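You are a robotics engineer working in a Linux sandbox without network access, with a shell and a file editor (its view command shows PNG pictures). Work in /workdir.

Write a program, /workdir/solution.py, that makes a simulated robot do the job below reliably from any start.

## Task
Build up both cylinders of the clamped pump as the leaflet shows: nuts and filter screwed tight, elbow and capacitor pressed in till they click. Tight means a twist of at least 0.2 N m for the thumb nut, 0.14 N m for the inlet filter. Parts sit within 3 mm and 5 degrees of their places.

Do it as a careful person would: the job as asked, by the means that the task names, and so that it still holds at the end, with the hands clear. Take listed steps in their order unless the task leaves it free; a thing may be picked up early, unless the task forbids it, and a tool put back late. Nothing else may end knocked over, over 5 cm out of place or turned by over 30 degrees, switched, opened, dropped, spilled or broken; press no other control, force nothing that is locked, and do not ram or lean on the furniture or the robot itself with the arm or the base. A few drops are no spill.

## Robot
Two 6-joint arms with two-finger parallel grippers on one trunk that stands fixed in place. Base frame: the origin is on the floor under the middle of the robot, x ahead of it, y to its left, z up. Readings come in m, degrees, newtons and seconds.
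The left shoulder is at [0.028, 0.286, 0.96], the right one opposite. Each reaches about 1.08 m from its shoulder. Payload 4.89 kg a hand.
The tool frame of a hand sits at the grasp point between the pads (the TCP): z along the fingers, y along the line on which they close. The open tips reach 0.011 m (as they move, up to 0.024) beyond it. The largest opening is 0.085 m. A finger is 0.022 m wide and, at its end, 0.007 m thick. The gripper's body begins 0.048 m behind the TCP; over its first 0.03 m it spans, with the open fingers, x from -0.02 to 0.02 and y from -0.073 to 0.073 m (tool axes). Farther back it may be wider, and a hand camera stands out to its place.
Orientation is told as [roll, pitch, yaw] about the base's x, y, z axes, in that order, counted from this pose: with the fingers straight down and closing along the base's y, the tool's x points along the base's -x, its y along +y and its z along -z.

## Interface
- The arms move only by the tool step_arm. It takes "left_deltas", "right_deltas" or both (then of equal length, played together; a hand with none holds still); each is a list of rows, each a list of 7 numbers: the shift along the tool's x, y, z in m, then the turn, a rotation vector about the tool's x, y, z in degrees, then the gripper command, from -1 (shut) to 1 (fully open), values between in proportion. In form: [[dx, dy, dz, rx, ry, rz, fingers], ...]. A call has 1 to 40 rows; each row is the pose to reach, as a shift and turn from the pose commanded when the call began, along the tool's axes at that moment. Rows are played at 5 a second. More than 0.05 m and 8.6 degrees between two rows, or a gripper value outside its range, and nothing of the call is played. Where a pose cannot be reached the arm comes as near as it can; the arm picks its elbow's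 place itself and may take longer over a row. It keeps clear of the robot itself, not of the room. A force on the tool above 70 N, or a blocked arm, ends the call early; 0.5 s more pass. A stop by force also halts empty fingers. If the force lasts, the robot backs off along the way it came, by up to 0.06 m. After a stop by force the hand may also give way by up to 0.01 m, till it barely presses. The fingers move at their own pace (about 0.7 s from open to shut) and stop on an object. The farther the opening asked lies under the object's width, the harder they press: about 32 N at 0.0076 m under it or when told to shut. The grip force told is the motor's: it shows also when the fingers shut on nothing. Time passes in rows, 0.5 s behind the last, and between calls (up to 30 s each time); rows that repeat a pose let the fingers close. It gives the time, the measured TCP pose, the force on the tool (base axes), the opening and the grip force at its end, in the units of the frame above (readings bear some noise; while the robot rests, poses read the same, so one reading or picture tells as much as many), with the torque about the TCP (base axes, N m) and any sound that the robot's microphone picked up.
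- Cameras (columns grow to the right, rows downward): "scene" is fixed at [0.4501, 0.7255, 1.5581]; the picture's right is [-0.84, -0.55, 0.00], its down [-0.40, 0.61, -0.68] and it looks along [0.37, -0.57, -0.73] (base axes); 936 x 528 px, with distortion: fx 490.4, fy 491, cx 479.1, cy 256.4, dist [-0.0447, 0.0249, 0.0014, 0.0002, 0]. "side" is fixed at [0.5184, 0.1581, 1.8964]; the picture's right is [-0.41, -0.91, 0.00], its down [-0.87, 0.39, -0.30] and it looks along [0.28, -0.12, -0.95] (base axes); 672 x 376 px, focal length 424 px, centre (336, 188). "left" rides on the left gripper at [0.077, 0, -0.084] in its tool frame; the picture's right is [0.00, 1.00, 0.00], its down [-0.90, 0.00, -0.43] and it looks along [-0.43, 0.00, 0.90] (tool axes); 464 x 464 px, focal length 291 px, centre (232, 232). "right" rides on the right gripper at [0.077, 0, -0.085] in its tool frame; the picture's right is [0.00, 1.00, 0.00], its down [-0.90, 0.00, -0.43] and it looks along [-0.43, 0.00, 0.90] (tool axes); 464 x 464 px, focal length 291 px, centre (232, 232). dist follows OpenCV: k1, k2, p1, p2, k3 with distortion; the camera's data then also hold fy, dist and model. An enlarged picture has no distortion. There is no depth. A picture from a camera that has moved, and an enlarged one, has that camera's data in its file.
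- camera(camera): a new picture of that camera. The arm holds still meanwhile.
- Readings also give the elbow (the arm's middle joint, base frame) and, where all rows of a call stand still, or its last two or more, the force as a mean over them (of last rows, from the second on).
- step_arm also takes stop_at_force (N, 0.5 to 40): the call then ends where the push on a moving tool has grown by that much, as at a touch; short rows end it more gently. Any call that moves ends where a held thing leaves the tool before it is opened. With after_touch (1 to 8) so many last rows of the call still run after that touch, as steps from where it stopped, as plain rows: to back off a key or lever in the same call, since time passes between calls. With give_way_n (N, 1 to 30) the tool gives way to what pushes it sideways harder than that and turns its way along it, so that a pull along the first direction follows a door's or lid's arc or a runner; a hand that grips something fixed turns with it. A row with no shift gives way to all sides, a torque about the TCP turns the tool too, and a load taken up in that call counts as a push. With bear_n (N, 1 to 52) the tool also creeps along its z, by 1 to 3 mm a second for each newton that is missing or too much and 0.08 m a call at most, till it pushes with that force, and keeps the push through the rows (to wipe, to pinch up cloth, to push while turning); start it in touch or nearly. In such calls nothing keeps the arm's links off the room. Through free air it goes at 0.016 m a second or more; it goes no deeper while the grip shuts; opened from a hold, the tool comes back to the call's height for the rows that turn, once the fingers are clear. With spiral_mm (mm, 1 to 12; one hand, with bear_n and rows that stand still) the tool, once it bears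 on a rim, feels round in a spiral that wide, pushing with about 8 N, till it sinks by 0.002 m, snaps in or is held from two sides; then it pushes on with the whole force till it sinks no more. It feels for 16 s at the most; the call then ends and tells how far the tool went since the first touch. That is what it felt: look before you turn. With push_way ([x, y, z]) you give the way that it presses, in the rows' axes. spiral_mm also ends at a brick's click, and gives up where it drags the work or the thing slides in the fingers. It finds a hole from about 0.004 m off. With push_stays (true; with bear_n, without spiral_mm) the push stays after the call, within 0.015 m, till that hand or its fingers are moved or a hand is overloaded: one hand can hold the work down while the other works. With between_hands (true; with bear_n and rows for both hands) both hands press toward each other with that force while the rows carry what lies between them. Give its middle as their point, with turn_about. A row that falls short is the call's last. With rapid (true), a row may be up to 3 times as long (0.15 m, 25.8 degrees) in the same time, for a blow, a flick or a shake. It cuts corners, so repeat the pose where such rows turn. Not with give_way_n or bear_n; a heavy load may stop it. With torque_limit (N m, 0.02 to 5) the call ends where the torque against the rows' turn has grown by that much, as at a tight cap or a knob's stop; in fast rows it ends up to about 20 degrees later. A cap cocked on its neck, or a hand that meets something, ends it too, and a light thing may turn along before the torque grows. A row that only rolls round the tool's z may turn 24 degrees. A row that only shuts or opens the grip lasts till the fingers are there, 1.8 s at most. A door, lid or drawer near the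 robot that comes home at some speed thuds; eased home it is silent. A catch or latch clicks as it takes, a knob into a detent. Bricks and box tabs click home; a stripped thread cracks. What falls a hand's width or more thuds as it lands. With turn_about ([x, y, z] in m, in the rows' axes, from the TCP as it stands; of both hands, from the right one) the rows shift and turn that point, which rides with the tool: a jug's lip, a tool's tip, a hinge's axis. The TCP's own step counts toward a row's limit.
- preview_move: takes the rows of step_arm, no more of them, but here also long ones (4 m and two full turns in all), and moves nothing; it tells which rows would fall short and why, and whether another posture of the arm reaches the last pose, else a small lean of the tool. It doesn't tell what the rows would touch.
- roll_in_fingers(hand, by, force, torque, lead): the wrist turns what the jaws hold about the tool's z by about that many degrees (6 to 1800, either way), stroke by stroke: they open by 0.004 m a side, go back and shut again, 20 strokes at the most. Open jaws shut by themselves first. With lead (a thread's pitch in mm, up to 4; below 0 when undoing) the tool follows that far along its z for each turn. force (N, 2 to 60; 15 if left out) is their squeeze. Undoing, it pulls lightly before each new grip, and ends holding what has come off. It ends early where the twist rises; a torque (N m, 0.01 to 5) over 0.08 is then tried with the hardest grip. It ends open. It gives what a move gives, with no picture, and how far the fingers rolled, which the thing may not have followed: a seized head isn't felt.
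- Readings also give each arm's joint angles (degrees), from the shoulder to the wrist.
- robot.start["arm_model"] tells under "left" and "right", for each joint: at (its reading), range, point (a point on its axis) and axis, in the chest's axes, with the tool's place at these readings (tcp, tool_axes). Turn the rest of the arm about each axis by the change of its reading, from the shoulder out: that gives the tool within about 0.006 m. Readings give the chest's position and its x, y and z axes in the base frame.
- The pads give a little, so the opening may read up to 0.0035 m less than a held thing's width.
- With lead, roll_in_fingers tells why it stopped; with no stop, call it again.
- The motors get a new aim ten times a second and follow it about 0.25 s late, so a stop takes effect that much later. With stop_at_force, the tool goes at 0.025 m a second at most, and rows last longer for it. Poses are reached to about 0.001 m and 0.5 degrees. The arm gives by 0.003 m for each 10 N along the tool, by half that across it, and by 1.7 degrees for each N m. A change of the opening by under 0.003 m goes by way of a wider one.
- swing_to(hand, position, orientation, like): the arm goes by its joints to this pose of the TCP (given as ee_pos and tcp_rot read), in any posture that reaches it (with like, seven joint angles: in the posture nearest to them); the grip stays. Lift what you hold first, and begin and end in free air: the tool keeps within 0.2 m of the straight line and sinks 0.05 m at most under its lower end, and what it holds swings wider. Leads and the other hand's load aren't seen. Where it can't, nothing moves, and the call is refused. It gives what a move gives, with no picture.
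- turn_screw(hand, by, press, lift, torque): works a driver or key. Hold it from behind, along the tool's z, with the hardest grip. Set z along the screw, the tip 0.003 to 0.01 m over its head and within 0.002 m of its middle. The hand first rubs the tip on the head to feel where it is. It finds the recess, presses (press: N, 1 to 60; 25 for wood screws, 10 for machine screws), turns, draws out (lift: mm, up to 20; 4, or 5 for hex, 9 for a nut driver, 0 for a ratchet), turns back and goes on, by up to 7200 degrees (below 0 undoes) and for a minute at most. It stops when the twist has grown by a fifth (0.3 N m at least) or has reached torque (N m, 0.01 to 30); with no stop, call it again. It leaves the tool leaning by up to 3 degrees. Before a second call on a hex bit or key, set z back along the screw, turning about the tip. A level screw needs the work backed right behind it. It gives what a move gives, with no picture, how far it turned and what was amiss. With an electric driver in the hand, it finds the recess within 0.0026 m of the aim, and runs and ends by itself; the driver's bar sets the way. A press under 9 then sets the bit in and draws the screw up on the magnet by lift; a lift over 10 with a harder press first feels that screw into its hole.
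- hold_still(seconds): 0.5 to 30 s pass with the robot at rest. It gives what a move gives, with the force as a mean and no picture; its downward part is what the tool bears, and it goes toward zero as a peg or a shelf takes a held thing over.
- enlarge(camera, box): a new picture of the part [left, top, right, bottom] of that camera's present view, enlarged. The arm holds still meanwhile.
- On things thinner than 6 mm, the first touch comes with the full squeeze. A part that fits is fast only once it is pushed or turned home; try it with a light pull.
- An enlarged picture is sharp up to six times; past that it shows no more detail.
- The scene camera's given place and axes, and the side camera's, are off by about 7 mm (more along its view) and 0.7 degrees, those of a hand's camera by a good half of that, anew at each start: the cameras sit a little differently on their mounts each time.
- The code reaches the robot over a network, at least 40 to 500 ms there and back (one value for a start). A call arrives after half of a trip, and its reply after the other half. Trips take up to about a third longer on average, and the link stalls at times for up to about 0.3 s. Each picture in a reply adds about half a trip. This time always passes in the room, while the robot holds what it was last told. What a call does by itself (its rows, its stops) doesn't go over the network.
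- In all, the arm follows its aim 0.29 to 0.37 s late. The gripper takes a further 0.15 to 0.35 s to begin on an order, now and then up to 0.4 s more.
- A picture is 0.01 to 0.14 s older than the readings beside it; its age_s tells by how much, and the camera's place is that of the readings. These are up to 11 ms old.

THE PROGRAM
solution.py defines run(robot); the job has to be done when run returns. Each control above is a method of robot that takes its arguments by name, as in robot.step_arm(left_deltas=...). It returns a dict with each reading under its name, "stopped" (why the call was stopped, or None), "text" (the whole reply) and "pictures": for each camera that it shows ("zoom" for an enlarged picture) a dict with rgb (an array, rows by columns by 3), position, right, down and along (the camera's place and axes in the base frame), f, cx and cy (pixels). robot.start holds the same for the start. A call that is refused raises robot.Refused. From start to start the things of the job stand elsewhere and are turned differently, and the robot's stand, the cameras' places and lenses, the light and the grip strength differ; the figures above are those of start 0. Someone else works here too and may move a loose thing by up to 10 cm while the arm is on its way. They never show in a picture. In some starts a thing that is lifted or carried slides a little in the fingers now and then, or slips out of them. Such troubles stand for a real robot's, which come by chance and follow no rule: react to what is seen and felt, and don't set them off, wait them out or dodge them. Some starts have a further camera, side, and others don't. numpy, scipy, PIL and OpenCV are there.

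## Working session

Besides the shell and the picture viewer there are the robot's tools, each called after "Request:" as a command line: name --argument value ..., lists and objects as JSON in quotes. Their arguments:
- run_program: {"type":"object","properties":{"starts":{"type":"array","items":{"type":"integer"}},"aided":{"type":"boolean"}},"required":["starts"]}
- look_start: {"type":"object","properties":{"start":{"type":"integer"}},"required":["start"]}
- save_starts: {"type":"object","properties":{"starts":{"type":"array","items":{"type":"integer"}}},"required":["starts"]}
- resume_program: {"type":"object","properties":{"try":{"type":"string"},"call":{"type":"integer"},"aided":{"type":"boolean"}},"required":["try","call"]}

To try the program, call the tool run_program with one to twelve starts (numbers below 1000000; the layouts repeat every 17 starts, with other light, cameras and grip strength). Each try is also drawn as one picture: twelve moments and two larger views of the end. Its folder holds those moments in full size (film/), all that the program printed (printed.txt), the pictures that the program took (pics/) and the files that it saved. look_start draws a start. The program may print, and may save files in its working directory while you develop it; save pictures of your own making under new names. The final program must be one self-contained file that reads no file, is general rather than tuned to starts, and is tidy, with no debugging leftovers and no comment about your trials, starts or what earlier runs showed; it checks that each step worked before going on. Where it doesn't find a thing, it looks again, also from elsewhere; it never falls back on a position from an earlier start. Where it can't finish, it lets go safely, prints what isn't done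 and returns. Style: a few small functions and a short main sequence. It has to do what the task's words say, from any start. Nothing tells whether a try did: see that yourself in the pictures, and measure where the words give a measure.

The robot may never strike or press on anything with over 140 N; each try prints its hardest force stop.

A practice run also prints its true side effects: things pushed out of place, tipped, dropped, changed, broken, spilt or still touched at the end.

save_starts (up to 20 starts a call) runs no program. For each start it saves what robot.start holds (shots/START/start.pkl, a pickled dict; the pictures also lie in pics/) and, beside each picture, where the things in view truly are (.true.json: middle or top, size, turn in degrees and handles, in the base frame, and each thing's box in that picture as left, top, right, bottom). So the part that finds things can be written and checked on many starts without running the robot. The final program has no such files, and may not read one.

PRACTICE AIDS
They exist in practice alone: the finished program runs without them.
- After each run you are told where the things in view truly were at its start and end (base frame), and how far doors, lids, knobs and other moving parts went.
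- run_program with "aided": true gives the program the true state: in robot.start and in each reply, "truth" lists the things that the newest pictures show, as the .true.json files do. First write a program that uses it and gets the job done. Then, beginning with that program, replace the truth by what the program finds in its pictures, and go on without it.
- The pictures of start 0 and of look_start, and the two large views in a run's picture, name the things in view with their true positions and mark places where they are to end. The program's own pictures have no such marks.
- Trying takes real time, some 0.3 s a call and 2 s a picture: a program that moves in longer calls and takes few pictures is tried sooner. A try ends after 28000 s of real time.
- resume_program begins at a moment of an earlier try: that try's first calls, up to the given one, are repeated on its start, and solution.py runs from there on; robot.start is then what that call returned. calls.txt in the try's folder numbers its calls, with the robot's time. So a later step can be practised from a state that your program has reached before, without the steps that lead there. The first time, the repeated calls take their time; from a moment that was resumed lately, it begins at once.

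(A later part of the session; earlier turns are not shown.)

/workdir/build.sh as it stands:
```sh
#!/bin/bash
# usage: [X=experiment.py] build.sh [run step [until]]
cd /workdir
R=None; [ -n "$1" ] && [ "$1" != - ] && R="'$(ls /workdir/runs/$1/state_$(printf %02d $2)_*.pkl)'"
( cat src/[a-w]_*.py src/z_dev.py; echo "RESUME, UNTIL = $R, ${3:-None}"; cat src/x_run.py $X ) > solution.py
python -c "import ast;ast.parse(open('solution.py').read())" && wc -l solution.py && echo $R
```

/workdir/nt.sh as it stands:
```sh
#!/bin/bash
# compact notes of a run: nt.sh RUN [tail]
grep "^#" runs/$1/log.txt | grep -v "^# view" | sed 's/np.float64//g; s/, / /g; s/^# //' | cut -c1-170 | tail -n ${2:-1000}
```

```bash
cd /workdir; cat src/h_hands.py src/z_dev.py src/x_run.py; cat exp/drops.py
```

```text
# ---------------------------------------------------------------- picking up and putting on

FIRM, SLID = (MM, 0.4 * MM, 0.2 * MM, 0.3, 1, 0.3), (MM, 0.4 * MM, 2 * MM, 0.3, 4, 0.3)      # a part's play in the fingers


def lies_as(name, frame, goal, shift, turn):
    """Whether a part lies as in this pose, or in one that looks the same."""
    step = KINDS[name].turns or 1
    return close_to(frame @ spun(step * round(yaw_of(np.linalg.solve(frame, goal)) / step)), goal, shift, turn)


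def seen_in_hand(view, name, tool, held):
    """How a part lies in the fingers, where its weight can slide it down the pads and turn it on them.
    Gives the share of its edges that show, and its pose in the tool's frame."""
    before, pads, bar = tool @ held, tool @ pose(UP * 0.013), UP * KINDS[name].bar * MM

    def tried(start, play):
        frame, seen = fit(sights_of(name, start, view), start, play, 3 * MM, axes=tool)
        change = between(pads, frame @ np.linalg.solve(before, pads))
        slide = pads[:3, :3] @ change[:3] / MM
        doubt = 0.025 * np.linalg.norm([*slide[:2], max(slide[2], -0.3 * slide[2])]) + 0.003 * np.linalg.norm(change[3:])
        return (2 * seen.mean() + seen.min()) / 3 - doubt, seen.mean(), frame

    def likeliest(starts, play):
        return max((tried(start, play) for start in starts), key=lambda each: each[0])

    if bar.any():
        before = likeliest([before @ pose(bar, (0, roll, 0)) @ pose(-bar) for roll in range(-16, 17, 2)], FIRM)[2]
    found = firm = tried(before, FIRM)
    if firm[1] < 0.5 or not close_to(before, firm[2], 1.2, 2):
        slid = likeliest((raised(pads @ pose((way * turn / 10 * MM, 0, 0), (0, turn, 0)) @ np.linalg.solve(pads, before), -drop * MM)
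                          for way, drop, turn in product((-1, 0, 1), (0, 4, 8), range(-60, 61, 12))), SLID)
        found = slid if slid[0] > firm[0] + 0.05 else firm
    return found[1], np.linalg.solve(tool, found[2])


class Job:
    """One part's way from where it lies to where a plan takes it."""

    def __init__(self, bench, plan):
        self.bench, self.plan, self.room = bench, plan, Room(bench, plan.part)
        self.arm, self.part, self.name, self.seat = plan.arm, plan.part, plan.part.name, plan.seat
        self.end = plan.end
        self.held = np.linalg.inv(plan.hold.tool)       # the part's pose in the tool's frame
        self.lifted = False
        self.fast = not (plan.seat.click or plan.seat.twist)

    def look(self, frame):
        return self.arm.look(middle_of(self.name, frame), size_of(self.name) + 0.015)

    def tool(self, height):
        """The tool's pose with the part so many mm over the end of its way."""
        return raised(self.end, height * MM) @ np.linalg.inv(self.held)

    def height(self):
        note("at", (between(self.end, self.arm.now @ self.held) * [1e3, 1e3, 1e3, 1, 1, 1]).round(1), self.arm.force, self.arm.sounds)
        return (self.arm.now - self.tool(0))[2, 3] / MM

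    def tips(self, tool):
        """The height of the lowest corner of the finger tips."""
        width = self.plan.hold.width
        return carry(tool, list(product((-0.011, 0.011), (-width / 2, width / 2), [tip_reach(width)])))[:, 2].min()

    def feel_grip(self):
        if abs(self.arm.gap - self.plan.hold.width) > 0.0023 or "left the tool" in (self.arm.reply["stopped"] or ""):
            raise Trouble(f"the fingers have no hold on the {self.name}")

    def guarded(self, goal, stride, force):
        """A move with the part in the hand that ends at a touch. Tells whether there was one."""
        stopped = self.arm.move(goal, stride=stride, stop_at_force=force)
        self.feel_grip()
        return stopped is not None

    def reach(self):
        """Brings the open fingers round the part, with two looks on the way. Gives its pose as they close on it."""
        arm, hold, known = self.arm, self.plan.hold, self.part.frame
        arm.opening = hold.opening
        self.part.failed += (self.plan.start @ hold.tool,)
        self.bench.travel(arm, hover(arm, self.plan.start @ hold.tool))
        view = self.look(known)
        frame = find_near(view, self.name, known)
        if frame is None:
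            frame = still_there(view, self.name, known)
        keep(view, "spot " + self.name, name=self.name, frame=known, found=[(0, frame)] * (frame is not None), truth=arm.robot.truth, tool=arm.now)
        if frame is None or not close_to(known, frame, 8, 8):
            raise Trouble(f"the {self.name} is not where it was")
        self.part.frame, start = frame, frame @ np.linalg.solve(known, self.plan.start)
        tool = start @ hold.tool
        depth = part_solid(self.name, frame)[:, 2].max() - self.tips(tool)
        arm.settle(backed(tool, depth + 0.01), 1.2 * MM)
        view = self.look(frame)
        seen = shares(sights_of(self.name, frame, view), frame, 2 * MM)
        keep(view, "near " + self.name, name=self.name, frame=frame, found=[(seen.mean(), frame)], truth=arm.robot.truth, tool=arm.now)
        note("near", seen.round(2))
        if seen.mean() < 0.3:
            raise Trouble(f"the {self.name} is no longer under the hand")
        if not arm.move(tool, stride=0.003, stop_at_force=5):
            arm.settle(tool, 0.7 * MM)
        elif (arm.now - tool)[2, 3] > max((depth - 0.009) * (tilt_of(frame) < 45), 0.0055):
            raise Trouble(f"the hand met something on its way to the {self.name}")
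        return start

    def pick(self):
        """Closes the fingers on the part. A thin one is held gently, so that it does not spring away,
        and where the tips have met what it lies on, they bear on that as they close."""
        arm, thin, frame = self.arm, KINDS[self.name].thin, self.reach()
        opening = self.plan.hold.width - 0.004 if thin else 0
        if thin and arm.reply["stopped"]:
            arm.bear_down(12, 3)
            arm.opening = opening
            arm.bear_down(12, 7)
        else:
            arm.grip(opening)
        self.feel_grip()
        self.held[(0, 2), 3] = np.linalg.solve(arm.now, frame)[(0, 2), 3]
        if self.seat.twist and any(lies_as(self.name, frame, self.bench.pump @ seat.frame, 7, 10) for seat in LEAFLET if seat.twist):
            self.unscrew()

    def lift(self, margin):
        """Lifts the part clear of what it rests on. Gives the rest of its way."""
        arm, self.lifted = self.arm, True
        way = self.room.route(arm, self.held, self.tool(0), margin)
        rise = [arm.drawn_in(raised(arm.aim, height)) for height in np.linspace(0, (way[0] - arm.aim)[2, 3], 5)[1:]]
        if arm.move(*rise, stride=0.006, stop_at_force=12):
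            raise Trouble(f"the {self.name} did not come up with the hand")
        return way

    def turn_toward(self, ends):
        """Chooses among these ends by how the part now lies in the fingers. Tells whether one can be reached."""
        _, end = self.room.safest(self.arm, replace(self.plan.hold, tool=np.linalg.inv(self.held)), ends)
        self.end = self.end if end is None else end
        return end is not None

    def see_grip(self):
        """Sees how the part lies in the fingers. Tells whether it has kept its place in them."""
        self.feel_grip()
        view, before = self.look(self.arm.now @ self.held), self.held
        share, held = seen_in_hand(view, self.name, self.arm.now, before)
        keep(view, "hand " + self.name, name=self.name, frame=self.arm.now @ before, found=[(share, self.arm.now @ held)], tool=self.arm.now, truth=self.arm.robot.truth)
        note("in hand", self.name, share, (between(before, held) * [1e3, 1e3, 1e3, 1, 1, 1]).round(1), near_truth(self.arm.robot.truth, self.name, self.arm.now @ held))
        if share < 0.33:
            raise Trouble(f"the {self.name} lies askew in the fingers")
        self.held = held
        if self.seat.twist and not self.plan.stop and (abs(held[0, 3]) > 1.8 * MM or tilt_of(held) < 176):
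            raise Trouble(f"the {self.name} is off the hand's axis")
        if close_to(before, held, 3, 3):
            return True
        if not self.turn_toward(likenesses(self.name, self.end)):
            raise Trouble(f"the {self.name} has slid too far in the fingers")
        return False

    def bring(self):
        """Carries the part over the end of its way, and follows how it slides in the fingers."""
        self.lift(0.015)
        self.see_grip()
        for _ in range(3):
            self.arm.go(*self.room.route(self.arm, self.held, self.tool(0), 0.015), stride=0.02)
            if self.see_grip():
                return
        raise Trouble(f"the {self.name} keeps sliding in the fingers")

    def put_on(self):
        arm, seat = self.arm, self.seat
        free = max(0.7 - (self.tips(self.tool(0)) - self.end[2, 3]) / MM, 0)    # tips that reach under a thin part let it fall this far
        arm.settle(self.tool(self.height()), 1.5 * MM)
        if self.guarded(self.tool(seat.entry + 2.5), 0.005, 6):
            raise Trouble(f"the {self.name} met something over its seat")
        arm.settle(self.tool(seat.entry + 2.5), 0.4 * MM)
        self.height()
        arm.sounds = []
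        if not self.guarded(self.tool(seat.entry - 4), 0.001, 3):
            self.guarded(self.tool(free or -2), 0.002, 4)
        if self.height() > free + 1.5 or seat.click and "snap" not in arm.sounds:
            arm.bear_down(10, 3, spiral_mm=3)
            self.feel_grip()
        if seat.click:
            self.press()
        elif seat.twist:
            self.screw()
        elif self.height() > free + 3.2:
            keep(self.look(self.end), "blocked " + self.name, name=self.name, frame=self.end, found=[], truth=arm.robot.truth)
            raise Trouble(f"the {self.name} did not go down")

    def press(self):
        for force in (12, 20, 28):
            if "snap" not in self.arm.sounds and self.height() < 5:
                self.guarded(raised(self.arm.aim, -0.012), 0.001, force)
        self.fast = "snap" in self.arm.sounds
        self.height()
        if not self.fast:
            raise Trouble(f"the {self.name} did not click")

    def screw(self):
        if self.height() > self.seat.entry + 0.5:
            raise Trouble(f"the {self.name} did not find its thread")
        self.lifted, turns = False, 0
        for _ in range(9):
            more, twist = self.arm.twist(by=1800, lead=self.seat.pitch, torque=1.4 * self.seat.twist)
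            turns += more
            note("turns", turns, twist, self.height())
            if twist > 1.1 * self.seat.twist:
                self.fast = turns * self.seat.pitch > 2.5
                return

    def unscrew(self):
        for _ in range(4):
            self.arm.twist(by=-1800, lead=-self.seat.pitch, torque=0.6)
            if self.arm.reply["stopped"]:
                break
        self.arm.grip(0)
        self.feel_grip()

    def set_down(self):
        """Lowers what the fingers hold till it rests on something."""
        for height, stride in ((0.003, 0.002), (-0.004, 0.0007)):
            drop = self.bench.top + height - lowest(self.name, self.arm.now @ self.held)
            if self.arm.move(raised(self.arm.aim, drop), stride=stride, stop_at_force=2.5):
                break

    def let_go(self):
        arm = self.arm
        if arm.opening < self.plan.hold.opening - SPARE / 2:
            arm.grip(max(arm.gap, self.plan.hold.width) + SPARE)
        tool = arm.aim
        arm.move(backed(tool, 0.035), stride=0.007)
        arm.go(hover(arm, tool))

    def do(self):
        self.pick()
        self.bring()
        self.part.failed = ()
        if self.plan.stop:
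            self.set_down()
        else:
            try:
                self.put_on()
            except Trouble as trouble:
                note("TROUBLE once", trouble)
                self.bring()
                self.put_on()
        self.part.frame = self.end
        self.let_go()

    def back_out(self):
        """Leaves the hand empty and in free air. What it still holds it lowers onto a bare place."""
        if self.lifted and self.arm.holds_something():
            with suppress(Trouble):
                if any(self.turn_toward(stops) for _, stops in stops_for(self.bench, self.part, self.seat)):
                    self.arm.go(*self.lift(0.04), stride=0.02)
        if self.lifted and self.arm.holds_something():
            self.set_down()
            frame = self.arm.now @ self.held
            self.part.frame = raised(frame, max(0, self.bench.top - lowest(self.name, frame)))
        elif self.lifted:
            self.part.frame = pose((*self.arm.now[:2, 3], self.bench.top))
        self.let_go()

    def follow_up(self):
        """Sees whether the part is where it was left, and else searches for it."""
        bench, part = self.bench, self.part
        view = self.look(part.frame)
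        keep(view, "done " + self.name, name=self.name, frame=part.frame, found=[(0, part.frame)], truth=self.arm.robot.truth, seat=not self.plan.stop)
        note("done", near_truth(self.arm.robot.truth, self.name, part.frame))
        if still_there(view, self.name, part.frame) is None:
            bench.parts.remove(part)
            part.frame = track_down(bench, self.name, part.frame)
            bench.parts.append(part)
        part.fitted = self.fast and lies_as(self.name, part.frame, bench.pump @ self.seat.frame, 3, 5)


class Grab(Job):
    """A part is taken as it lies to a bare place. How it sits in the fingers does not matter."""

    def feel_grip(self):
        if self.arm.gap < self.arm.opening + 0.0015:
            raise Trouble(f"the fingers have no hold on the {self.name}")

    def bring(self):
        self.arm.go(*self.lift(0.03), stride=0.02)


class Shove(Job):
    """A part is pushed into the open with the shut fingers."""

    def do(self):
        arm, tool = self.arm, self.plan.start @ self.plan.hold.tool
        arm.opening = 0
        self.bench.travel(arm, hover(arm, tool))
        arm.settle(backed(tool, 0.035), 1.2 * MM)
        arm.move(tool, stride=0.002, stop_at_force=5)
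        arm.move(pose((self.end - self.plan.start)[:3, 3]) @ arm.aim, stride=0.004, stop_at_force=12)
        self.part.frame, self.part.failed = self.end, ()
        self.let_go()


def attempt(bench, plan):
    """Carries out a plan, and tells whether the part is on its seat after that."""
    note("PLAN", plan.part.name, plan.arm.name, round(plan.cost, 1), "SHOVE" if not plan.hold.width else "GRAB" if plan.hold.rough else "STOP" if plan.stop else "seat", "lean", round(180 - tilt_of(plan.start @ plan.hold.tool)), round(180 - tilt_of(plan.end @ plan.hold.tool)), plan.start[:3, 3].round(3), "tilt", round(tilt_of(plan.start)), round(tilt_of(plan.end)), plan.arm.reply["clock"])
    job = (Shove if not plan.hold.width else Grab if plan.hold.rough else Job)(bench, plan)
    try:
        job.do()
    except Trouble as trouble:
        print(f"trying again: {trouble}")
        note("TROUBLE", trouble)
        scene(bench)
        job.back_out()
    job.follow_up()
    return plan.part.fitted


def move_aside(bench, part, seat):
    for _ in range(5):
        plan = detour(bench, [part], seat)
        if not plan.part:
            return
        attempt(bench, plan)
        if plan.hold.width and apart(part.frame, plan.end) < 0.02:
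            return


def build(bench, seat):
    if not bench.loose(seat.name):
        bench.parts.append(Part(seat.name, track_down(bench, seat.name, bench.pump), SURE))
    if not any(attempt(bench, choose(bench, seat)) for _ in range(12)):
        raise Trouble(f"the {seat.name} did not go on")


import pickle, os, time
_K = [0]
_LOG = open("log.txt", "a")
def _fmt(a):
    return " ".join(str(np.round(x, 4).tolist()) if isinstance(x, (np.ndarray, float)) else str(x) for x in a)
def note(*a):
    _LOG.write("# " + _fmt(a) + "\n"); _LOG.flush()
def keep(view, tag, **more):
    _K[0] += 1
    os.makedirs("views", exist_ok=True)
    ok, png = cv2.imencode(".png", view.rgb)
    note("view", _K[0], tag)
    pickle.dump(dict(png=png, camera=view.camera, f=view.focal, middle=view.middle, tag=tag, **more), open("views/%03d_%s.pkl" % (_K[0], tag.replace(" ", "_")), "wb"))
class Logged:
    def __init__(self, robot):
        self._r, self.start, self.Refused, self._n = robot, robot.start, robot.Refused, 0
        self.truth = robot.start.get("truth")
    def __getattr__(self, name):
        def call(**given):
            reply = getattr(self._r, name)(**given)
            self._n += 1
            self.truth = reply.get("truth", self.truth)
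            short = {k: (f"{len(v)} rows, last {np.round(v[-1], 4).tolist()}" if k.endswith("deltas") else v) for k, v in given.items()}
            hand = given.get("hand") or given.get("camera") or next((k[:-7] for k in given if k.endswith("deltas")), "left")
            other = "right" if hand == "left" else "left"
            lines = [l for l in reply["text"].split("\n") if l.strip() and not l.startswith((other + "_", "chest", hand + "_elbow", "truth"))]
            _LOG.write(f"[{self._n}] {name} {short}\n" + ("" if name == "enlarge" else "    " + " | ".join(l.replace(hand + "_", "") for l in lines)[:1200] + "\n")); _LOG.flush()
            return reply
        return call
def near_truth(truth, name, frame):
    things = (truth.get("things", []) if isinstance(truth, dict) else truth) or []
    mid = carry(frame, UP * {"plate": 9.5, "keeper": 3.5}.get(name, KINDS[name].size[2] / 2) * MM)
    near = [t for t in things if name.split()[-1] == t["name"].split()[-1]]
    if not near:
        return ""
    t = min(near, key=lambda t: np.linalg.norm(t["centre"] - mid))
    return f"TRUE {((t['centre'] - mid) * 1e3).round().astype(int).tolist()} t{t['tilt']}"
def scene(bench):
    p = bench.robot.camera(camera="scene")["pictures"]["scene"]
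    keep(View(p, camera_of(p)), "trouble", truth=bench.robot.truth)
def snapshot(bench, done):
    arms = [{k: v for k, v in vars(a).items() if k not in ("robot", "reply")} for a in bench.arms]
    rest = {k: v for k, v in vars(bench).items() if k not in ("robot", "arms", "busy", "parts")}
    state = dict(arms=arms, rest=rest, busy=[bench.arms.index(a) for a in bench.busy], parts=[vars(p) for p in bench.parts], done=done, n=bench.robot._n)
    pickle.dump(state, open(f"state_{done:02d}_{bench.robot._n}.pkl", "wb"))
def restore(robot, path):
    state = pickle.load(open(path, "rb"))
    bench = Bench.__new__(Bench)
    vars(bench).update(state["rest"], robot=robot, arms=[], parts=[Part(**p) for p in state["parts"]])
    for a in state["arms"]:
        arm = Arm.__new__(Arm)
        vars(arm).update(a, robot=robot)
        arm.read(robot.start)
        arm.aim = arm.now
        bench.arms.append(arm)
    bench.busy = [bench.arms[k] for k in state["busy"]]
    robot._n = state["n"]
    return bench, state["done"]
def prepare(bench):
    """Finds the pump and the parts, and moves aside those that the growing pump would wall in."""
    find_pump(bench)
    feel_height(bench)
    nearer = bench.nearer_arm(bench.pump)
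    bench.pump = {arm: calibrate(bench, arm) for arm in sorted(bench.arms, key=lambda arm: arm is not nearer)}[nearer]
    note("pump", bench.pump[:3, 3], yaw_of(bench.pump))
    survey(bench)
    note("known", len(bench.known()))
    snapshot(bench, 99)
    for part, seat in walled_in(bench):
        move_aside(bench, part, seat)


def run(robot):
    robot = Logged(robot)
    bench, done = restore(robot, RESUME) if RESUME else (Bench(robot), 0)
    try:
        if not RESUME:
            prepare(bench)
        for seat in LEAFLET[done:UNTIL]:
            snapshot(bench, done)
            build(bench, seat)
            done += 1
    except (Trouble, robot.Refused) as trouble:
        print(f"{trouble}; not put on: {', '.join(seat.name for seat in LEAFLET[done:])}")
        note("GAVE UP", trouble)
    with suppress(Trouble, robot.Refused):
        bench.park()
    note("END", done, bench.arms[0].reply["clock"], bench.arms[1].reply["clock"])


_bring = Job.bring
DROP = {}


def bring(self):
    far = None if self.plan.stop else DROP.pop(self.name, None)
    if far is None:
        return _bring(self)
    self.lift(0.015)
    self.see_grip()
    way = self.room.route(self.arm, self.held, self.tool(0), 0.015)
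    cut = max(1, next((k for k, t in enumerate(way) if apart(t, way[-1]) <= far), len(way) - 1))
    self.arm.go(*way[:cut], stride=0.02)
    note("DROP", self.name, far, (carry(np.linalg.inv(self.bench.pump), self.arm.now[:3, 3]) * 1e3).round())
    self.arm.opening = self.plan.hold.width + 0.006
    self.arm.move(*way[cut - 1:cut + 2], stride=0.02)
    self.arm.grip(0)
    self.feel_grip()


Job.bring = bring


def run(robot):
    rng = np.random.default_rng(int(abs(sum(robot.start["left_joint angles"]) + robot.start["pictures"]["scene"]["position"][0]) * 1e4))
    robot = Logged(robot)
    bench, done = restore(robot, RESUME) if RESUME else (Bench(robot), 0)
    if not RESUME:
        prepare(bench)
    for seat in LEAFLET[done:UNTIL]:
        snapshot(bench, done)
        if rng.random() < {"capacitor": 0.7, "elbow": 0.8, "filter": 0.8, "pipe": 0.8, "nut": 0.5, "sleeve": 0.25}.get(seat.name, 0.55):
            DROP[seat.name] = rng.uniform(0.0, 0.13)
        try:
            build(bench, seat)
        except (Trouble, robot.Refused) as trouble:
            note("GAVE UP", trouble)
            snapshot(bench, 50 + done)
            if seat.name in ("sleeve", "plate", "inlet head", "outlet head"):
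                break
        done += 1
    with suppress(Trouble, robot.Refused):
        bench.park()
    note("END", done, bench.arms[0].reply["clock"], bench.arms[1].reply["clock"])
```

```bash
cd /workdir; ./build.sh -; for d in runs/02[5-9]*; do echo $d $(stat -c %y $d/views/001* | cut -c12-19) $(stat -c %y $d/log.txt | cut -c12-19) $(wc -l < $d/calls.txt); done; cat ev.sh t39.py pm.py vs.py; nproc
```

```text
1788 solution.py
None
runs/025_start1 23:03:06 23:47:38 739
runs/025_start2 23:03:06 23:35:48 635
runs/025_start3 23:03:05 23:28:59 606
runs/025_start4 23:03:08 23:35:50 668
runs/026_start10 00:19:58 00:44:04 569
runs/026_start11 00:19:54 01:26:23 1202
runs/026_start6 00:19:57 00:45:25 756
runs/026_start7 00:19:57 01:02:24 982
runs/027_start17 02:00:39 02:31:34 644
runs/027_start22 02:00:42 02:11:39 244
runs/027_start29 02:00:44 02:29:35 606
runs/027_start33 02:00:43 02:31:41 618
runs/028_start22 02:48:16 02:51:50 366
runs/029_start25 02:55:36 03:52:27 1163
runs/029_start26 02:55:40 03:24:00 664
runs/029_start30 02:55:42 03:11:19 435
runs/029_start31 02:55:38 03:39:38 1113
#!/bin/bash
# terse events of a run: ev.sh RUN
./nt.sh $1 | awk '/^PLAN/{if(bad||after)printf "%s",buf; after=bad; bad=0; buf=""} /TROUBLE|^examine|GAVE|DROP|SHOVE|GRAB/{bad=1} /^PLAN|TROUBLE|^examine|GAVE|DROP|END/{ if($1=="examine" && $3<0.45){weak++; next}; buf=buf (weak? "("weak" weak) ":"") substr($0,1,125) "\n"; weak=0} END{if(bad||after)printf "%s",buf}' | sed -E 's/([0-9]\.[0-9]{3})[0-9]/\1/g'
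from pm import *
import time
def state(path):
    st=pickle.load(open(path,'rb'))
    b=Bench.__new__(Bench); vars(b).update(st['rest'],robot=None,arms=[],parts=[Part(**p) for p in st['parts']])
    for a in st['arms']:
        arm=Arm.__new__(Arm); vars(arm).update(a); b.arms.append(arm)
    b.busy=[b.arms[k] for k in st['busy']]
    return b,st['done']
def show(pl,b):
    if not pl.part: return 'NONE'
    t=pl.start@pl.hold.tool; loc=lambda f:(carry(np.linalg.inv(b.pump),f[:3,3])*1e3).round()
    return '%s %s c%.1f lean %d->%d w%d from %s to %s tilt %d->%d tip %s'%('SHOVE' if not pl.hold.width else 'GRAB' if pl.hold.rough else 'STOP' if pl.stop else 'seat',pl.arm.name,pl.cost,180-tilt_of(t),180-tilt_of(pl.end@pl.hold.tool),pl.hold.width*1e3,loc(pl.start),loc(pl.end),tilt_of(pl.start),tilt_of(pl.end),loc(t@pose(UP*tip_reach(pl.hold.width))))
if __name__=='__main__':
    b,d=state(glob.glob('runs/027_start29/state_00_*')[0]); d=17
    t=time.time(); pl=choose(b,LEAFLET[d]); print(show(pl,b),time.time()-t)
    pl.part.frame=pl.end
    for _ in range(2):
        t=time.time(); pl=choose(b,LEAFLET[d]); print(show(pl,b),time.time()-t); pl.part.frame=pl.end
    b,d=state(glob.glob('runs/027_start22/state_04_*')[0])
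    p=b.loose('plate')[0]; b.parts.remove(p)
    vs=[one('runs/027_start22/views/07%d_examine_plate.pkl'%k) for k in (1,2)]
    m,f=recognise(b,'plate',vs,[np.array([0.774,-0.225,z]) for z in (0.72,0.73)],0.086); print(m,f)
    pickle.dump(f,open('tmp/plate22.pkl','wb'))
    p.frame=f; b.parts.append(p)
    t=time.time(); pl=choose(b,LEAFLET[d]); print(show(pl,b),time.time()-t)
from tv import *
import glob
g=load_src('a_head.py','b_shapes.py','c_vision.py','d_arm.py','e_bench.py','f_survey.py','g_plan.py','h_hands.py')
g['note']=g['keep']=g['near_truth']=lambda *a,**k:None
globals().update({k:v for k,v in g.items() if not k.startswith('__')})
np.set_printoptions(suppress=True,linewidth=200,precision=2)
class B:
    top=0.72
    def known(s): return []
K=KINDS['pipe']
def pieces(r=5.75,bar=34.25,bend=14,leg=51.5,c0=10,c1=14,cr=7.3,sr=5,n=3):
    hoops=[carry(pose(np.array([0,leg-bend,bar-bend])*MM,(-a,0,0)),tube(r,0,0,bend)) for a in np.linspace(0,90,n+1)]
    end=[np.vstack(p) for p in zip(hoops,hoops[1:])]+[drum(r,c1,bar-bend,at=(0,leg))]
    feet=[drum(cr,c0,c1,at=(0,leg)),drum(sr,0,c0,at=(0,leg))]
    m=lambda L:L+[p*(1,-1,1) for p in L]
    return [tube(r,bend-leg,leg-bend,bar)]+m(end),m(feet)

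def one(f): return load_views(g,f.split('/')[-3],f.split('/')[-1][:-4])[0]
L,T,H=pickle.load(open('tmp/pipe.pkl','rb'))
lies=[([one(x) for x in fs],f) for fs,f in L]; tops=[(one(x),f) for x,f in T]; hands=[(one(x),f,t) for x,f,t in H]
from tv import *
# usage: vs.py cols scale run:num,num ...
g=load_src('a_head.py','b_shapes.py','c_vision.py')
ims=[]
for a in sys.argv[3:]:
    run,nums=a.split(':')
    for n in nums.split(','):
        raw=n.endswith('x'); n=n.rstrip('x')
        import glob
        f=glob.glob(f'runs/{run}/views/{int(n):03d}_*')[0].split('/')[-1][:-4]
        v=[v for v in load_views(g,run,f) ][0]
        found=[(m,fr) for m,fr in v.info.get('found',[]) if fr is not None]
        im=draw(g,v,[] if raw else [('',g['edges_of'](v.info['name'],fr,v),fr) for m,fr in found])
        if im.shape[0]!=464: im=cv2.resize(im[:,200:728],(464,464))
        cv2.putText(im,run[-7:]+' '+f+''.join(' %.2f'%m for m,_ in found),(3,14),0,0.5,(255,255,0),1,cv2.LINE_AA)
        ims.append(im)
tile(ims,int(sys.argv[1]),'/workdir/tmp/v.png',float(sys.argv[2]))
2
```

```bash
cd /workdir; for s in 25 26 30 31; do echo == $s; ./ev.sh 029_start$s | cut -c1-170 | tail -45; done
```

```text
== 25
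examine outlet head 0.217 [0.770 -0.222 0.763] tilt 90.000 low 0.0 TRUE [-113 -111 -27] t166
examine outlet head 0.480 [0.805 -0.100 0.788] tilt 89.999 low 0.025 TRUE [-53 66 112] t0
examine outlet head 0.506 [0.802 -0.156 0.767] tilt 90.000 low 0.004 TRUE [-50 122 134] t0
examine outlet head 0.354 [0.737 -0.102 0.828] tilt 90.364 low 0.064 TRUE [-10 67 73] t0
PLAN outlet head right 19.8 STOP lean 47 45 [0.66 -0.322 0.748] tilt 165 90 1351.1
examine outlet head 0.779 [0.632 -0.585 0.763] tilt 90.0 low 0.0 TRUE [0 0 0] t90
examine outlet head 0.697 [0.631 -0.585 0.763] tilt 89.999 low -0.0 TRUE [0 0 0] t90
PLAN outlet head right 6.1 seat lean 45 45 [0.632 -0.585 0.763] tilt 90 0 1414.8
examine outlet head 0.608 [0.739 -0.165 0.886] tilt 0.000 low 0.166 TRUE [0 0 0] t0
examine outlet head 0.221 [0.667 -0.196 0.763] tilt 90.000 low -0.0 TRUE [73 44 136] t0
examine outlet head 0.578 [0.713 -0.097 0.825] tilt 86.360 low 0.061 TRUE [13 62 75] t0
examine outlet head 0.523 [0.74 -0.164 0.886] tilt 0.0 low 0.166 TRUE [0 0 0] t0
examine outlet head 0.508 [0.768 -0.223 0.763] tilt 90.0 low -0.0 TRUE [-28 45 136] t0
examine outlet head 0.441 [0.762 -0.225 0.776] tilt 90.0 low 0.013 TRUE [-23 47 123] t0
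examine outlet head 0.598 [0.74 -0.165 0.885] tilt 0.000 low 0.165 TRUE [0 0 1] t0
PLAN nut right 0.5 seat lean 0 0 [0.861 -0.203 0.72] tilt 0 0 1604.6
PLAN nut right 0.5 seat lean 0 0 [0.658 -0.32 0.72] tilt 0 0 1813.0
TROUBLE the nut is not where it was
(1 weak) examine nut 1.12 [0.628 -0.394 0.720] tilt 0.0 low -0.0 TRUE [0 0 0] t0
PLAN nut right 0.5 seat lean 0 0 [0.671 -0.268 0.72] tilt 0 0 1840.3
TROUBLE the nut is not where it was
examine nut 0.922 [0.638 -0.270 0.720] tilt 0.0 low -0.0 TRUE [0 0 0] t0
PLAN nut right 0.5 seat lean 0 0 [0.639 -0.271 0.72] tilt 0 0 1860.1
PLAN nut right 0.3 seat lean 0 0 [0.613 -0.352 0.72] tilt 0 0 2258.3
DROP nut 0.067 [-16.0 -123.0 235.0]
TROUBLE the fingers have no hold on the nut
(1 weak) examine nut 0.897 [0.845 -0.228 0.731] tilt 177.980 low -0.001 TRUE [-218 -165 1] t0
PLAN nut right 0.3 seat lean 0 0 [0.628 -0.394 0.72] tilt 0 0 2314.3
PLAN elbow right 0.8 seat lean 7 8 [0.724 -0.49 0.72] tilt 0 0 2992.0
DROP elbow 0.121 [-10.0 -217.0 82.0]
TROUBLE the fingers have no hold on the elbow
(1 weak) examine elbow 0.853 [0.742 -0.324 0.727] tilt 89.999 low 0.0 
PLAN elbow right 6.6 seat lean 37 53 [0.742 -0.324 0.728] tilt 90 0 3052.9
TROUBLE once the elbow did not click
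TROUBLE the elbow did not click
examine elbow 0.612 [0.571 -0.406 0.727] tilt 89.999 low 0.0 
examine elbow 0.767 [0.571 -0.406 0.727] tilt 90.0 low -0.0 
PLAN elbow right 10.5 STOP lean 45 45 [0.571 -0.407 0.728] tilt 90 0 3201.4
PLAN pipe left 1.1 seat lean 15 15 [0.903 -0.025 0.72] tilt 0 0 3413.3
DROP pipe 0.073 [72.0 39.0 296.0]
TROUBLE the fingers have no hold on the pipe
examine pipe 0.504 [0.828 -0.064 0.729] tilt 94.0 low 0.001 TRUE [1 0 -1] t94
examine pipe 0.804 [0.829 -0.064 0.729] tilt 94.0 low 0.001 TRUE [0 0 -1] t94
PLAN pipe right 13.1 seat lean 4 90 [0.829 -0.064 0.729] tilt 94 0 3287.3
END 20 3530.5 3596.3
== 26
PLAN capacitor right 0.5 seat lean 8 8 [0.577 -0.191 0.72] tilt 0 0 178.2
DROP capacitor 0.040 [-86.0 52.0 159.0]
TROUBLE the fingers have no hold on the capacitor
(1 weak) examine capacitor 0.698 [0.567 -0.212 0.735] tilt 90.0 low 0.001 
(1 weak) PLAN capacitor right 5.4 seat lean 45 45 [0.568 -0.213 0.736] tilt 90 0 250.8
PLAN plate right 0.6 seat lean 0 0 [0.615 -0.779 0.72] tilt 0 0 419.1
DROP plate 0.074 [-11.0 -15.0 234.0]
TROUBLE the fingers have no hold on the plate
(1 weak) examine plate 0.764 [0.659 -0.332 0.843] tilt 149.634 low 0.097 TRUE [0 0 0] t150
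PLAN plate right 0.7 seat lean 15 15 [0.827 -0.243 0.72] tilt 0 0 485.9
PLAN plate right 24.1 SHOVE lean 22 22 [0.659 -0.333 0.843] tilt 150 150 533.4
(2 weak) examine plate 0.495 [0.714 -0.350 0.835] tilt 89.999 low 0.072 TRUE [-52 31 -6] t117
(7 weak) examine plate 0.750 [0.774 0.007 0.744] tilt 177.795 low 0.005 TRUE [-86 -292 151] t0
PLAN plate right 21.5 STOP lean 37 52 [0.775 0.007 0.744] tilt 178 90 727.4
TROUBLE the plate lies askew in the fingers
(8 weak) examine plate 0.504 [0.714 -0.351 0.835] tilt 89.999 low 0.072 TRUE [-52 32 -7] t117
(11 weak) examine plate 0.675 [0.773 -0.709 0.743] tilt 180.0 low 0.004 TRUE [-121 390 95] t117
PLAN plate right 21.9 STOP lean 38 52 [0.774 -0.71 0.743] tilt 180 90 1153.3
(6 weak) examine plate 0.460 [0.59 -0.352 0.762] tilt 85.121 low -0.000 TRUE [54 32 65] t117
(12 weak) examine plate 0.453 [0.977 -0.166 0.785] tilt 118.687 low 0.023 TRUE [-280 -118 105] t0
(7 weak) examine plate 0.457 [1.021 0.196 0.777] tilt 95.886 low 0.010 TRUE [-333 -491 110] t0
GAVE UP the plate was not found
END 4 1692.7 1649.8
== 30
PLAN capacitor right 0.6 seat lean 7 8 [0.56 -0.242 0.72] tilt 0 0 155.7
DROP capacitor 0.106 [-137.0 94.0 99.0]
TROUBLE the fingers have no hold on the capacitor
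examine capacitor 0.961 [0.61 -0.298 0.72] tilt 0.0 low 0.0 
PLAN capacitor right 0.6 seat lean 7 8 [0.61 -0.298 0.72] tilt 0 0 209.4
PLAN plate right 0.4 seat lean 0 0 [0.913 -0.356 0.72] tilt 0 0 373.3
DROP plate 0.114 [121.0 51.0 233.0]
TROUBLE the fingers have no hold on the plate
examine plate 1.034 [0.860 -0.349 0.72] tilt 0.000 low 0.0 TRUE [0 0 1] t0
PLAN plate right 0.5 seat lean 0 0 [0.623 -0.666 0.72] tilt 0 0 423.8
PLAN plate right 1.0 seat lean 7 8 [0.86 -0.35 0.72] tilt 0 0 487.6
DROP plate 0.061 [55.0 -15.0 235.0]
TROUBLE the fingers have no hold on the plate
(5 weak) examine plate 0.500 [0.714 -0.399 0.833] tilt 89.999 low 0.070 TRUE [15 65 53] t0
examine plate 0.508 [0.711 -0.392 0.838] tilt 87.839 low 0.074 TRUE [18 58 47] t0
(4 weak) examine plate 0.771 [1.057 -0.400 0.736] tilt 160.950 low -0.001 TRUE [0 0 2] t160
PLAN plate right 26.0 STOP lean 29 68 [1.058 -0.4 0.737] tilt 161 90 751.5
TROUBLE the hand met something on its way to the plate
PLAN plate right 10.3 GRAB lean 30 30 [1.058 -0.399 0.737] tilt 161 161 775.4
examine plate 0.739 [0.619 -0.196 0.738] tilt 159.186 low -0.000 TRUE [0 0 0] t160
examine plate 0.845 [0.619 -0.197 0.738] tilt 159.354 low -0.000 TRUE [0 0 0] t160
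PLAN plate right 22.8 STOP lean 42 52 [0.619 -0.197 0.739] tilt 159 90 853.8
TROUBLE the hand met something on its way to the plate
PLAN plate right 23.9 STOP lean 30 68 [0.619 -0.197 0.739] tilt 159 90 876.0
TROUBLE the hand met something on its way to the plate
PLAN plate right 24.8 STOP lean 30 68 [0.619 -0.197 0.738] tilt 159 90 893.5
TROUBLE the hand met something on its way to the plate
PLAN plate right 0.0 GRAB lean 0 0 [0.619 -0.196 0.738] tilt 159 159 917.1
PLAN plate left 23.3 STOP lean 42 52 [0.596 0.177 0.739] tilt 159 90 116.4
TROUBLE the hand met something on its way to the plate
PLAN plate left 24.2 STOP lean 30 68 [0.595 0.177 0.739] tilt 159 90 994.8
TROUBLE the hand met something on its way to the plate
PLAN plate left 25.0 STOP lean 30 68 [0.595 0.177 0.739] tilt 159 90 1012.3
TROUBLE the hand met something on its way to the plate
PLAN plate right 0.0 GRAB lean 0 0 [0.596 0.177 0.739] tilt 159 159 975.0
PLAN plate right 22.4 STOP lean 42 52 [0.623 0.204 0.739] tilt 159 90 1083.7
TROUBLE the hand met something on its way to the plate
GAVE UP the plate did not go on
END 4 1043.9 1109.0
== 31
(2 weak) examine capacitor 0.452 [0.816 -0.173 0.861] tilt 0.0 low 0.141 
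(3 weak) examine capacitor 0.557 [0.871 -0.169 0.859] tilt 8.116 low 0.138 
(8 weak) GAVE UP the capacitor was not found
PLAN sleeve right 1.7 seat lean 8 7 [0.887 -0.158 0.72] tilt 0 0 626.0
DROP sleeve 0.032 [31.0 39.0 252.0]
TROUBLE the fingers have no hold on the sleeve
(9 weak) examine sleeve 0.465 [0.734 -0.150 0.895] tilt 89.999 low 0.150 TRUE [252 -38 -159] t0
(3 weak) examine sleeve 1.083 [0.987 -0.035 0.719] tilt 0.000 low -0.0 TRUE [-1 0 0] t0
PLAN sleeve right 2.8 seat lean 15 15 [0.986 -0.205 0.72] tilt 0 0 890.8
PLAN sleeve left 8.4 seat lean 38 38 [0.988 -0.035 0.72] tilt 0 0 636.5
DROP sleeve 0.039 [33.0 -21.0 252.0]
TROUBLE the fingers have no hold on the sleeve
(3 weak) examine sleeve 0.467 [0.714 -0.120 0.910] tilt 90.0 low 0.166 TRUE [77 20 -52] t0
(5 weak) examine sleeve 0.461 [0.826 -0.070 0.789] tilt 90.000 low 0.044 TRUE [-52 -14 70] t0
(4 weak) examine sleeve 0.477 [0.892 -0.506 0.746] tilt 91.414 low 0.000 TRUE [-101 440 113] t0
examine sleeve 1.072 [0.989 -0.030 0.719] tilt 0.000 low 0.0 TRUE [0 0 0] t180
PLAN sleeve left 8.5 seat lean 38 38 [0.99 -0.031 0.72] tilt 0 0 1135.1
PLAN plate left 0.5 seat lean 7 8 [0.621 -0.074 0.72] tilt 0 0 1338.1
DROP plate 0.124 [-133.0 72.0 224.0]
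TROUBLE the fingers have no hold on the plate
examine plate 0.958 [0.681 -0.081 0.727] tilt 10.671 low -0.000 TRUE [0 0 1] t11
PLAN plate right 0.7 seat lean 0 0 [0.67 -0.375 0.72] tilt 0 0 1290.4
PLAN plate right 0.7 seat lean 18 8 [0.681 -0.081 0.728] tilt 11 0 1444.7
DROP plate 0.085 [-62.0 9.0 230.0]
TROUBLE the fingers have no hold on the plate
(2 weak) examine plate 0.531 [0.766 -0.149 0.870] tilt 89.999 low 0.107 TRUE [33 65 15] t0
(1 weak) examine plate 0.458 [0.693 -0.155 0.762] tilt 89.999 low 0.0 TRUE [87 70 123] t0
examine plate 0.467 [0.76 -0.157 0.843] tilt 87.430 low 0.080 TRUE [20 72 42] t0
examine plate 0.532 [0.775 -0.152 0.835] tilt 89.999 low 0.072 TRUE [24 67 51] t0
(4 weak) examine plate 0.461 [0.690 -0.123 0.762] tilt 90.0 low -0.0 TRUE [90 38 123] t0
(3 weak) examine plate 0.484 [1.058 -0.047 0.777] tilt 69.278 low 0.017 TRUE [-277 -37 105] t0
(1 weak) examine plate 0.827 [0.89 -0.524 0.742] tilt 179.999 low 0.004 TRUE [-100 440 153] t0
PLAN plate right 21.5 STOP lean 37 53 [0.89 -0.525 0.743] tilt 180 90 1822.6
(12 weak) examine plate 0.463 [0.690 -0.148 0.762] tilt 89.999 low -0.0 TRUE [90 64 123] t0
(1 weak) examine plate 0.517 [0.763 -0.149 0.877] tilt 89.999 low 0.114 TRUE [36 65 9] t0
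examine plate 0.511 [0.764 -0.151 0.833] tilt 86.512 low 0.069 TRUE [16 66 52] t0
(7 weak) examine plate 0.481 [1.042 -0.060 0.767] tilt 89.999 low 0.004 TRUE [-262 -24 119] t0
examine plate 0.512 [1.067 -0.059 0.798] tilt 116.920 low 0.035 TRUE [-269 -26 91] t0
(1 weak) examine plate 0.747 [0.874 0.217 0.743] tilt 179.999 low 0.004 TRUE [-85 -303 152] t0
PLAN plate left 2.3 GRAB lean 15 15 [0.875 0.218 0.743] tilt 180 180 2398.6
(12 weak) examine plate 0.473 [1.071 -0.038 0.765] tilt 115.693 low 0.001 TRUE [-273 -47 125] t0
(3 weak) examine plate 0.453 [0.690 -0.152 0.764] tilt 86.082 low 0.000 TRUE [90 67 121] t0
(1 weak) examine plate 0.509 [0.690 -0.154 0.777] tilt 89.999 low 0.014 TRUE [90 69 109] t0
(12 weak) GAVE UP the plate was not found
END 4 2769.0 3013.1
```

```bash
cd /workdir; ls runs/029_start25/views | sed -n '80,90p'; ls runs/029_start26/views | sed -n '72,84p'; python vs.py 4 0.8 029_start25:83x,84x,85x,86x 029_start26:76x,77x,80x,81x; cat tv.py
```

```text
080_hand_gasket.pkl
081_trouble.pkl
082_done_gasket.pkl
083_examine_gasket.pkl
084_examine_gasket.pkl
085_track_gasket.pkl
086_track_gasket.pkl
087_track_gasket.pkl
088_track_gasket.pkl
089_track_gasket.pkl
090_examine_gasket.pkl
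072_hand_plate.pkl
073_hand_plate.pkl
074_done_plate.pkl
075_done_plate.pkl
076_examine_plate.pkl
077_examine_plate.pkl
078_track_plate.pkl
079_examine_plate.pkl
080_examine_plate.pkl
081_track_plate.pkl
082_examine_plate.pkl
083_examine_plate.pkl
084_examine_plate.pkl
import numpy as np, cv2, pickle, sys, time, importlib.util
def load_src(*names):
    g={}
    exec(''.join(open('/workdir/src/'+n).read() for n in names), g); return g
def draw(g, view, items, scale=1):
    im=cv2.resize(view.rgb,None,fx=scale,fy=scale,interpolation=cv2.INTER_CUBIC)
    for label,edges,frame in items:
        for e in edges:
            pts,_=g['outline'](view,e,frame)
            for u in (view.pixels(pts)+0.5)*scale-0.5: cv2.circle(im,(int(u[0]*16),int(u[1]*16)),14,(255,0,255),-1,cv2.LINE_AA,4)
        u=view.pixels(frame[:3,3])*scale
        if label: cv2.putText(im,label,(int(np.clip(u[0]-60,0,im.shape[1]-200)),int(np.clip(u[1]-20,12,im.shape[0]-5))),0,0.45,(255,255,0),1,cv2.LINE_AA)
    return im
def tile(ims,cols,out,scale=1):
    ims=list(ims)
    while len(ims)%cols: ims.append(ims[0]*0)
    ims=[cv2.resize(i,(464,464)) if i.shape[:2]!=(464,464) else i for i in ims]
    im=np.vstack([np.hstack(ims[i:i+cols]) for i in range(0,len(ims),cols)])[...,::-1]
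    if scale!=1: im=cv2.resize(im,None,fx=scale,fy=scale,interpolation=cv2.INTER_AREA)
    cv2.imwrite(out,im)
def load_views(g, run, tag=''):
    import glob
    out=[]
    for f in sorted(glob.glob(f'/workdir/runs/{run}/views/*{tag}*.pkl')):
        d=pickle.load(open(f,'rb'))
        rgb=cv2.imdecode(d['png'],1)
        v=g['View'](dict(rgb=rgb,f=d['f'],cx=d['middle'][0]+0.5,cy=d['middle'][1]+0.5),d['camera'])
        v.info=d; v.file=f
        out.append(v)
    return out
RUNS={0:'008_start0',1:'008_start1',2:'008_start2',3:'008_start3',5:'008_start5',4:'009_start4',**{k:f'009_start{k}' for k in (6,7,8,9,10)},**{k:f'010_start{k}' for k in range(11,17)}}
```

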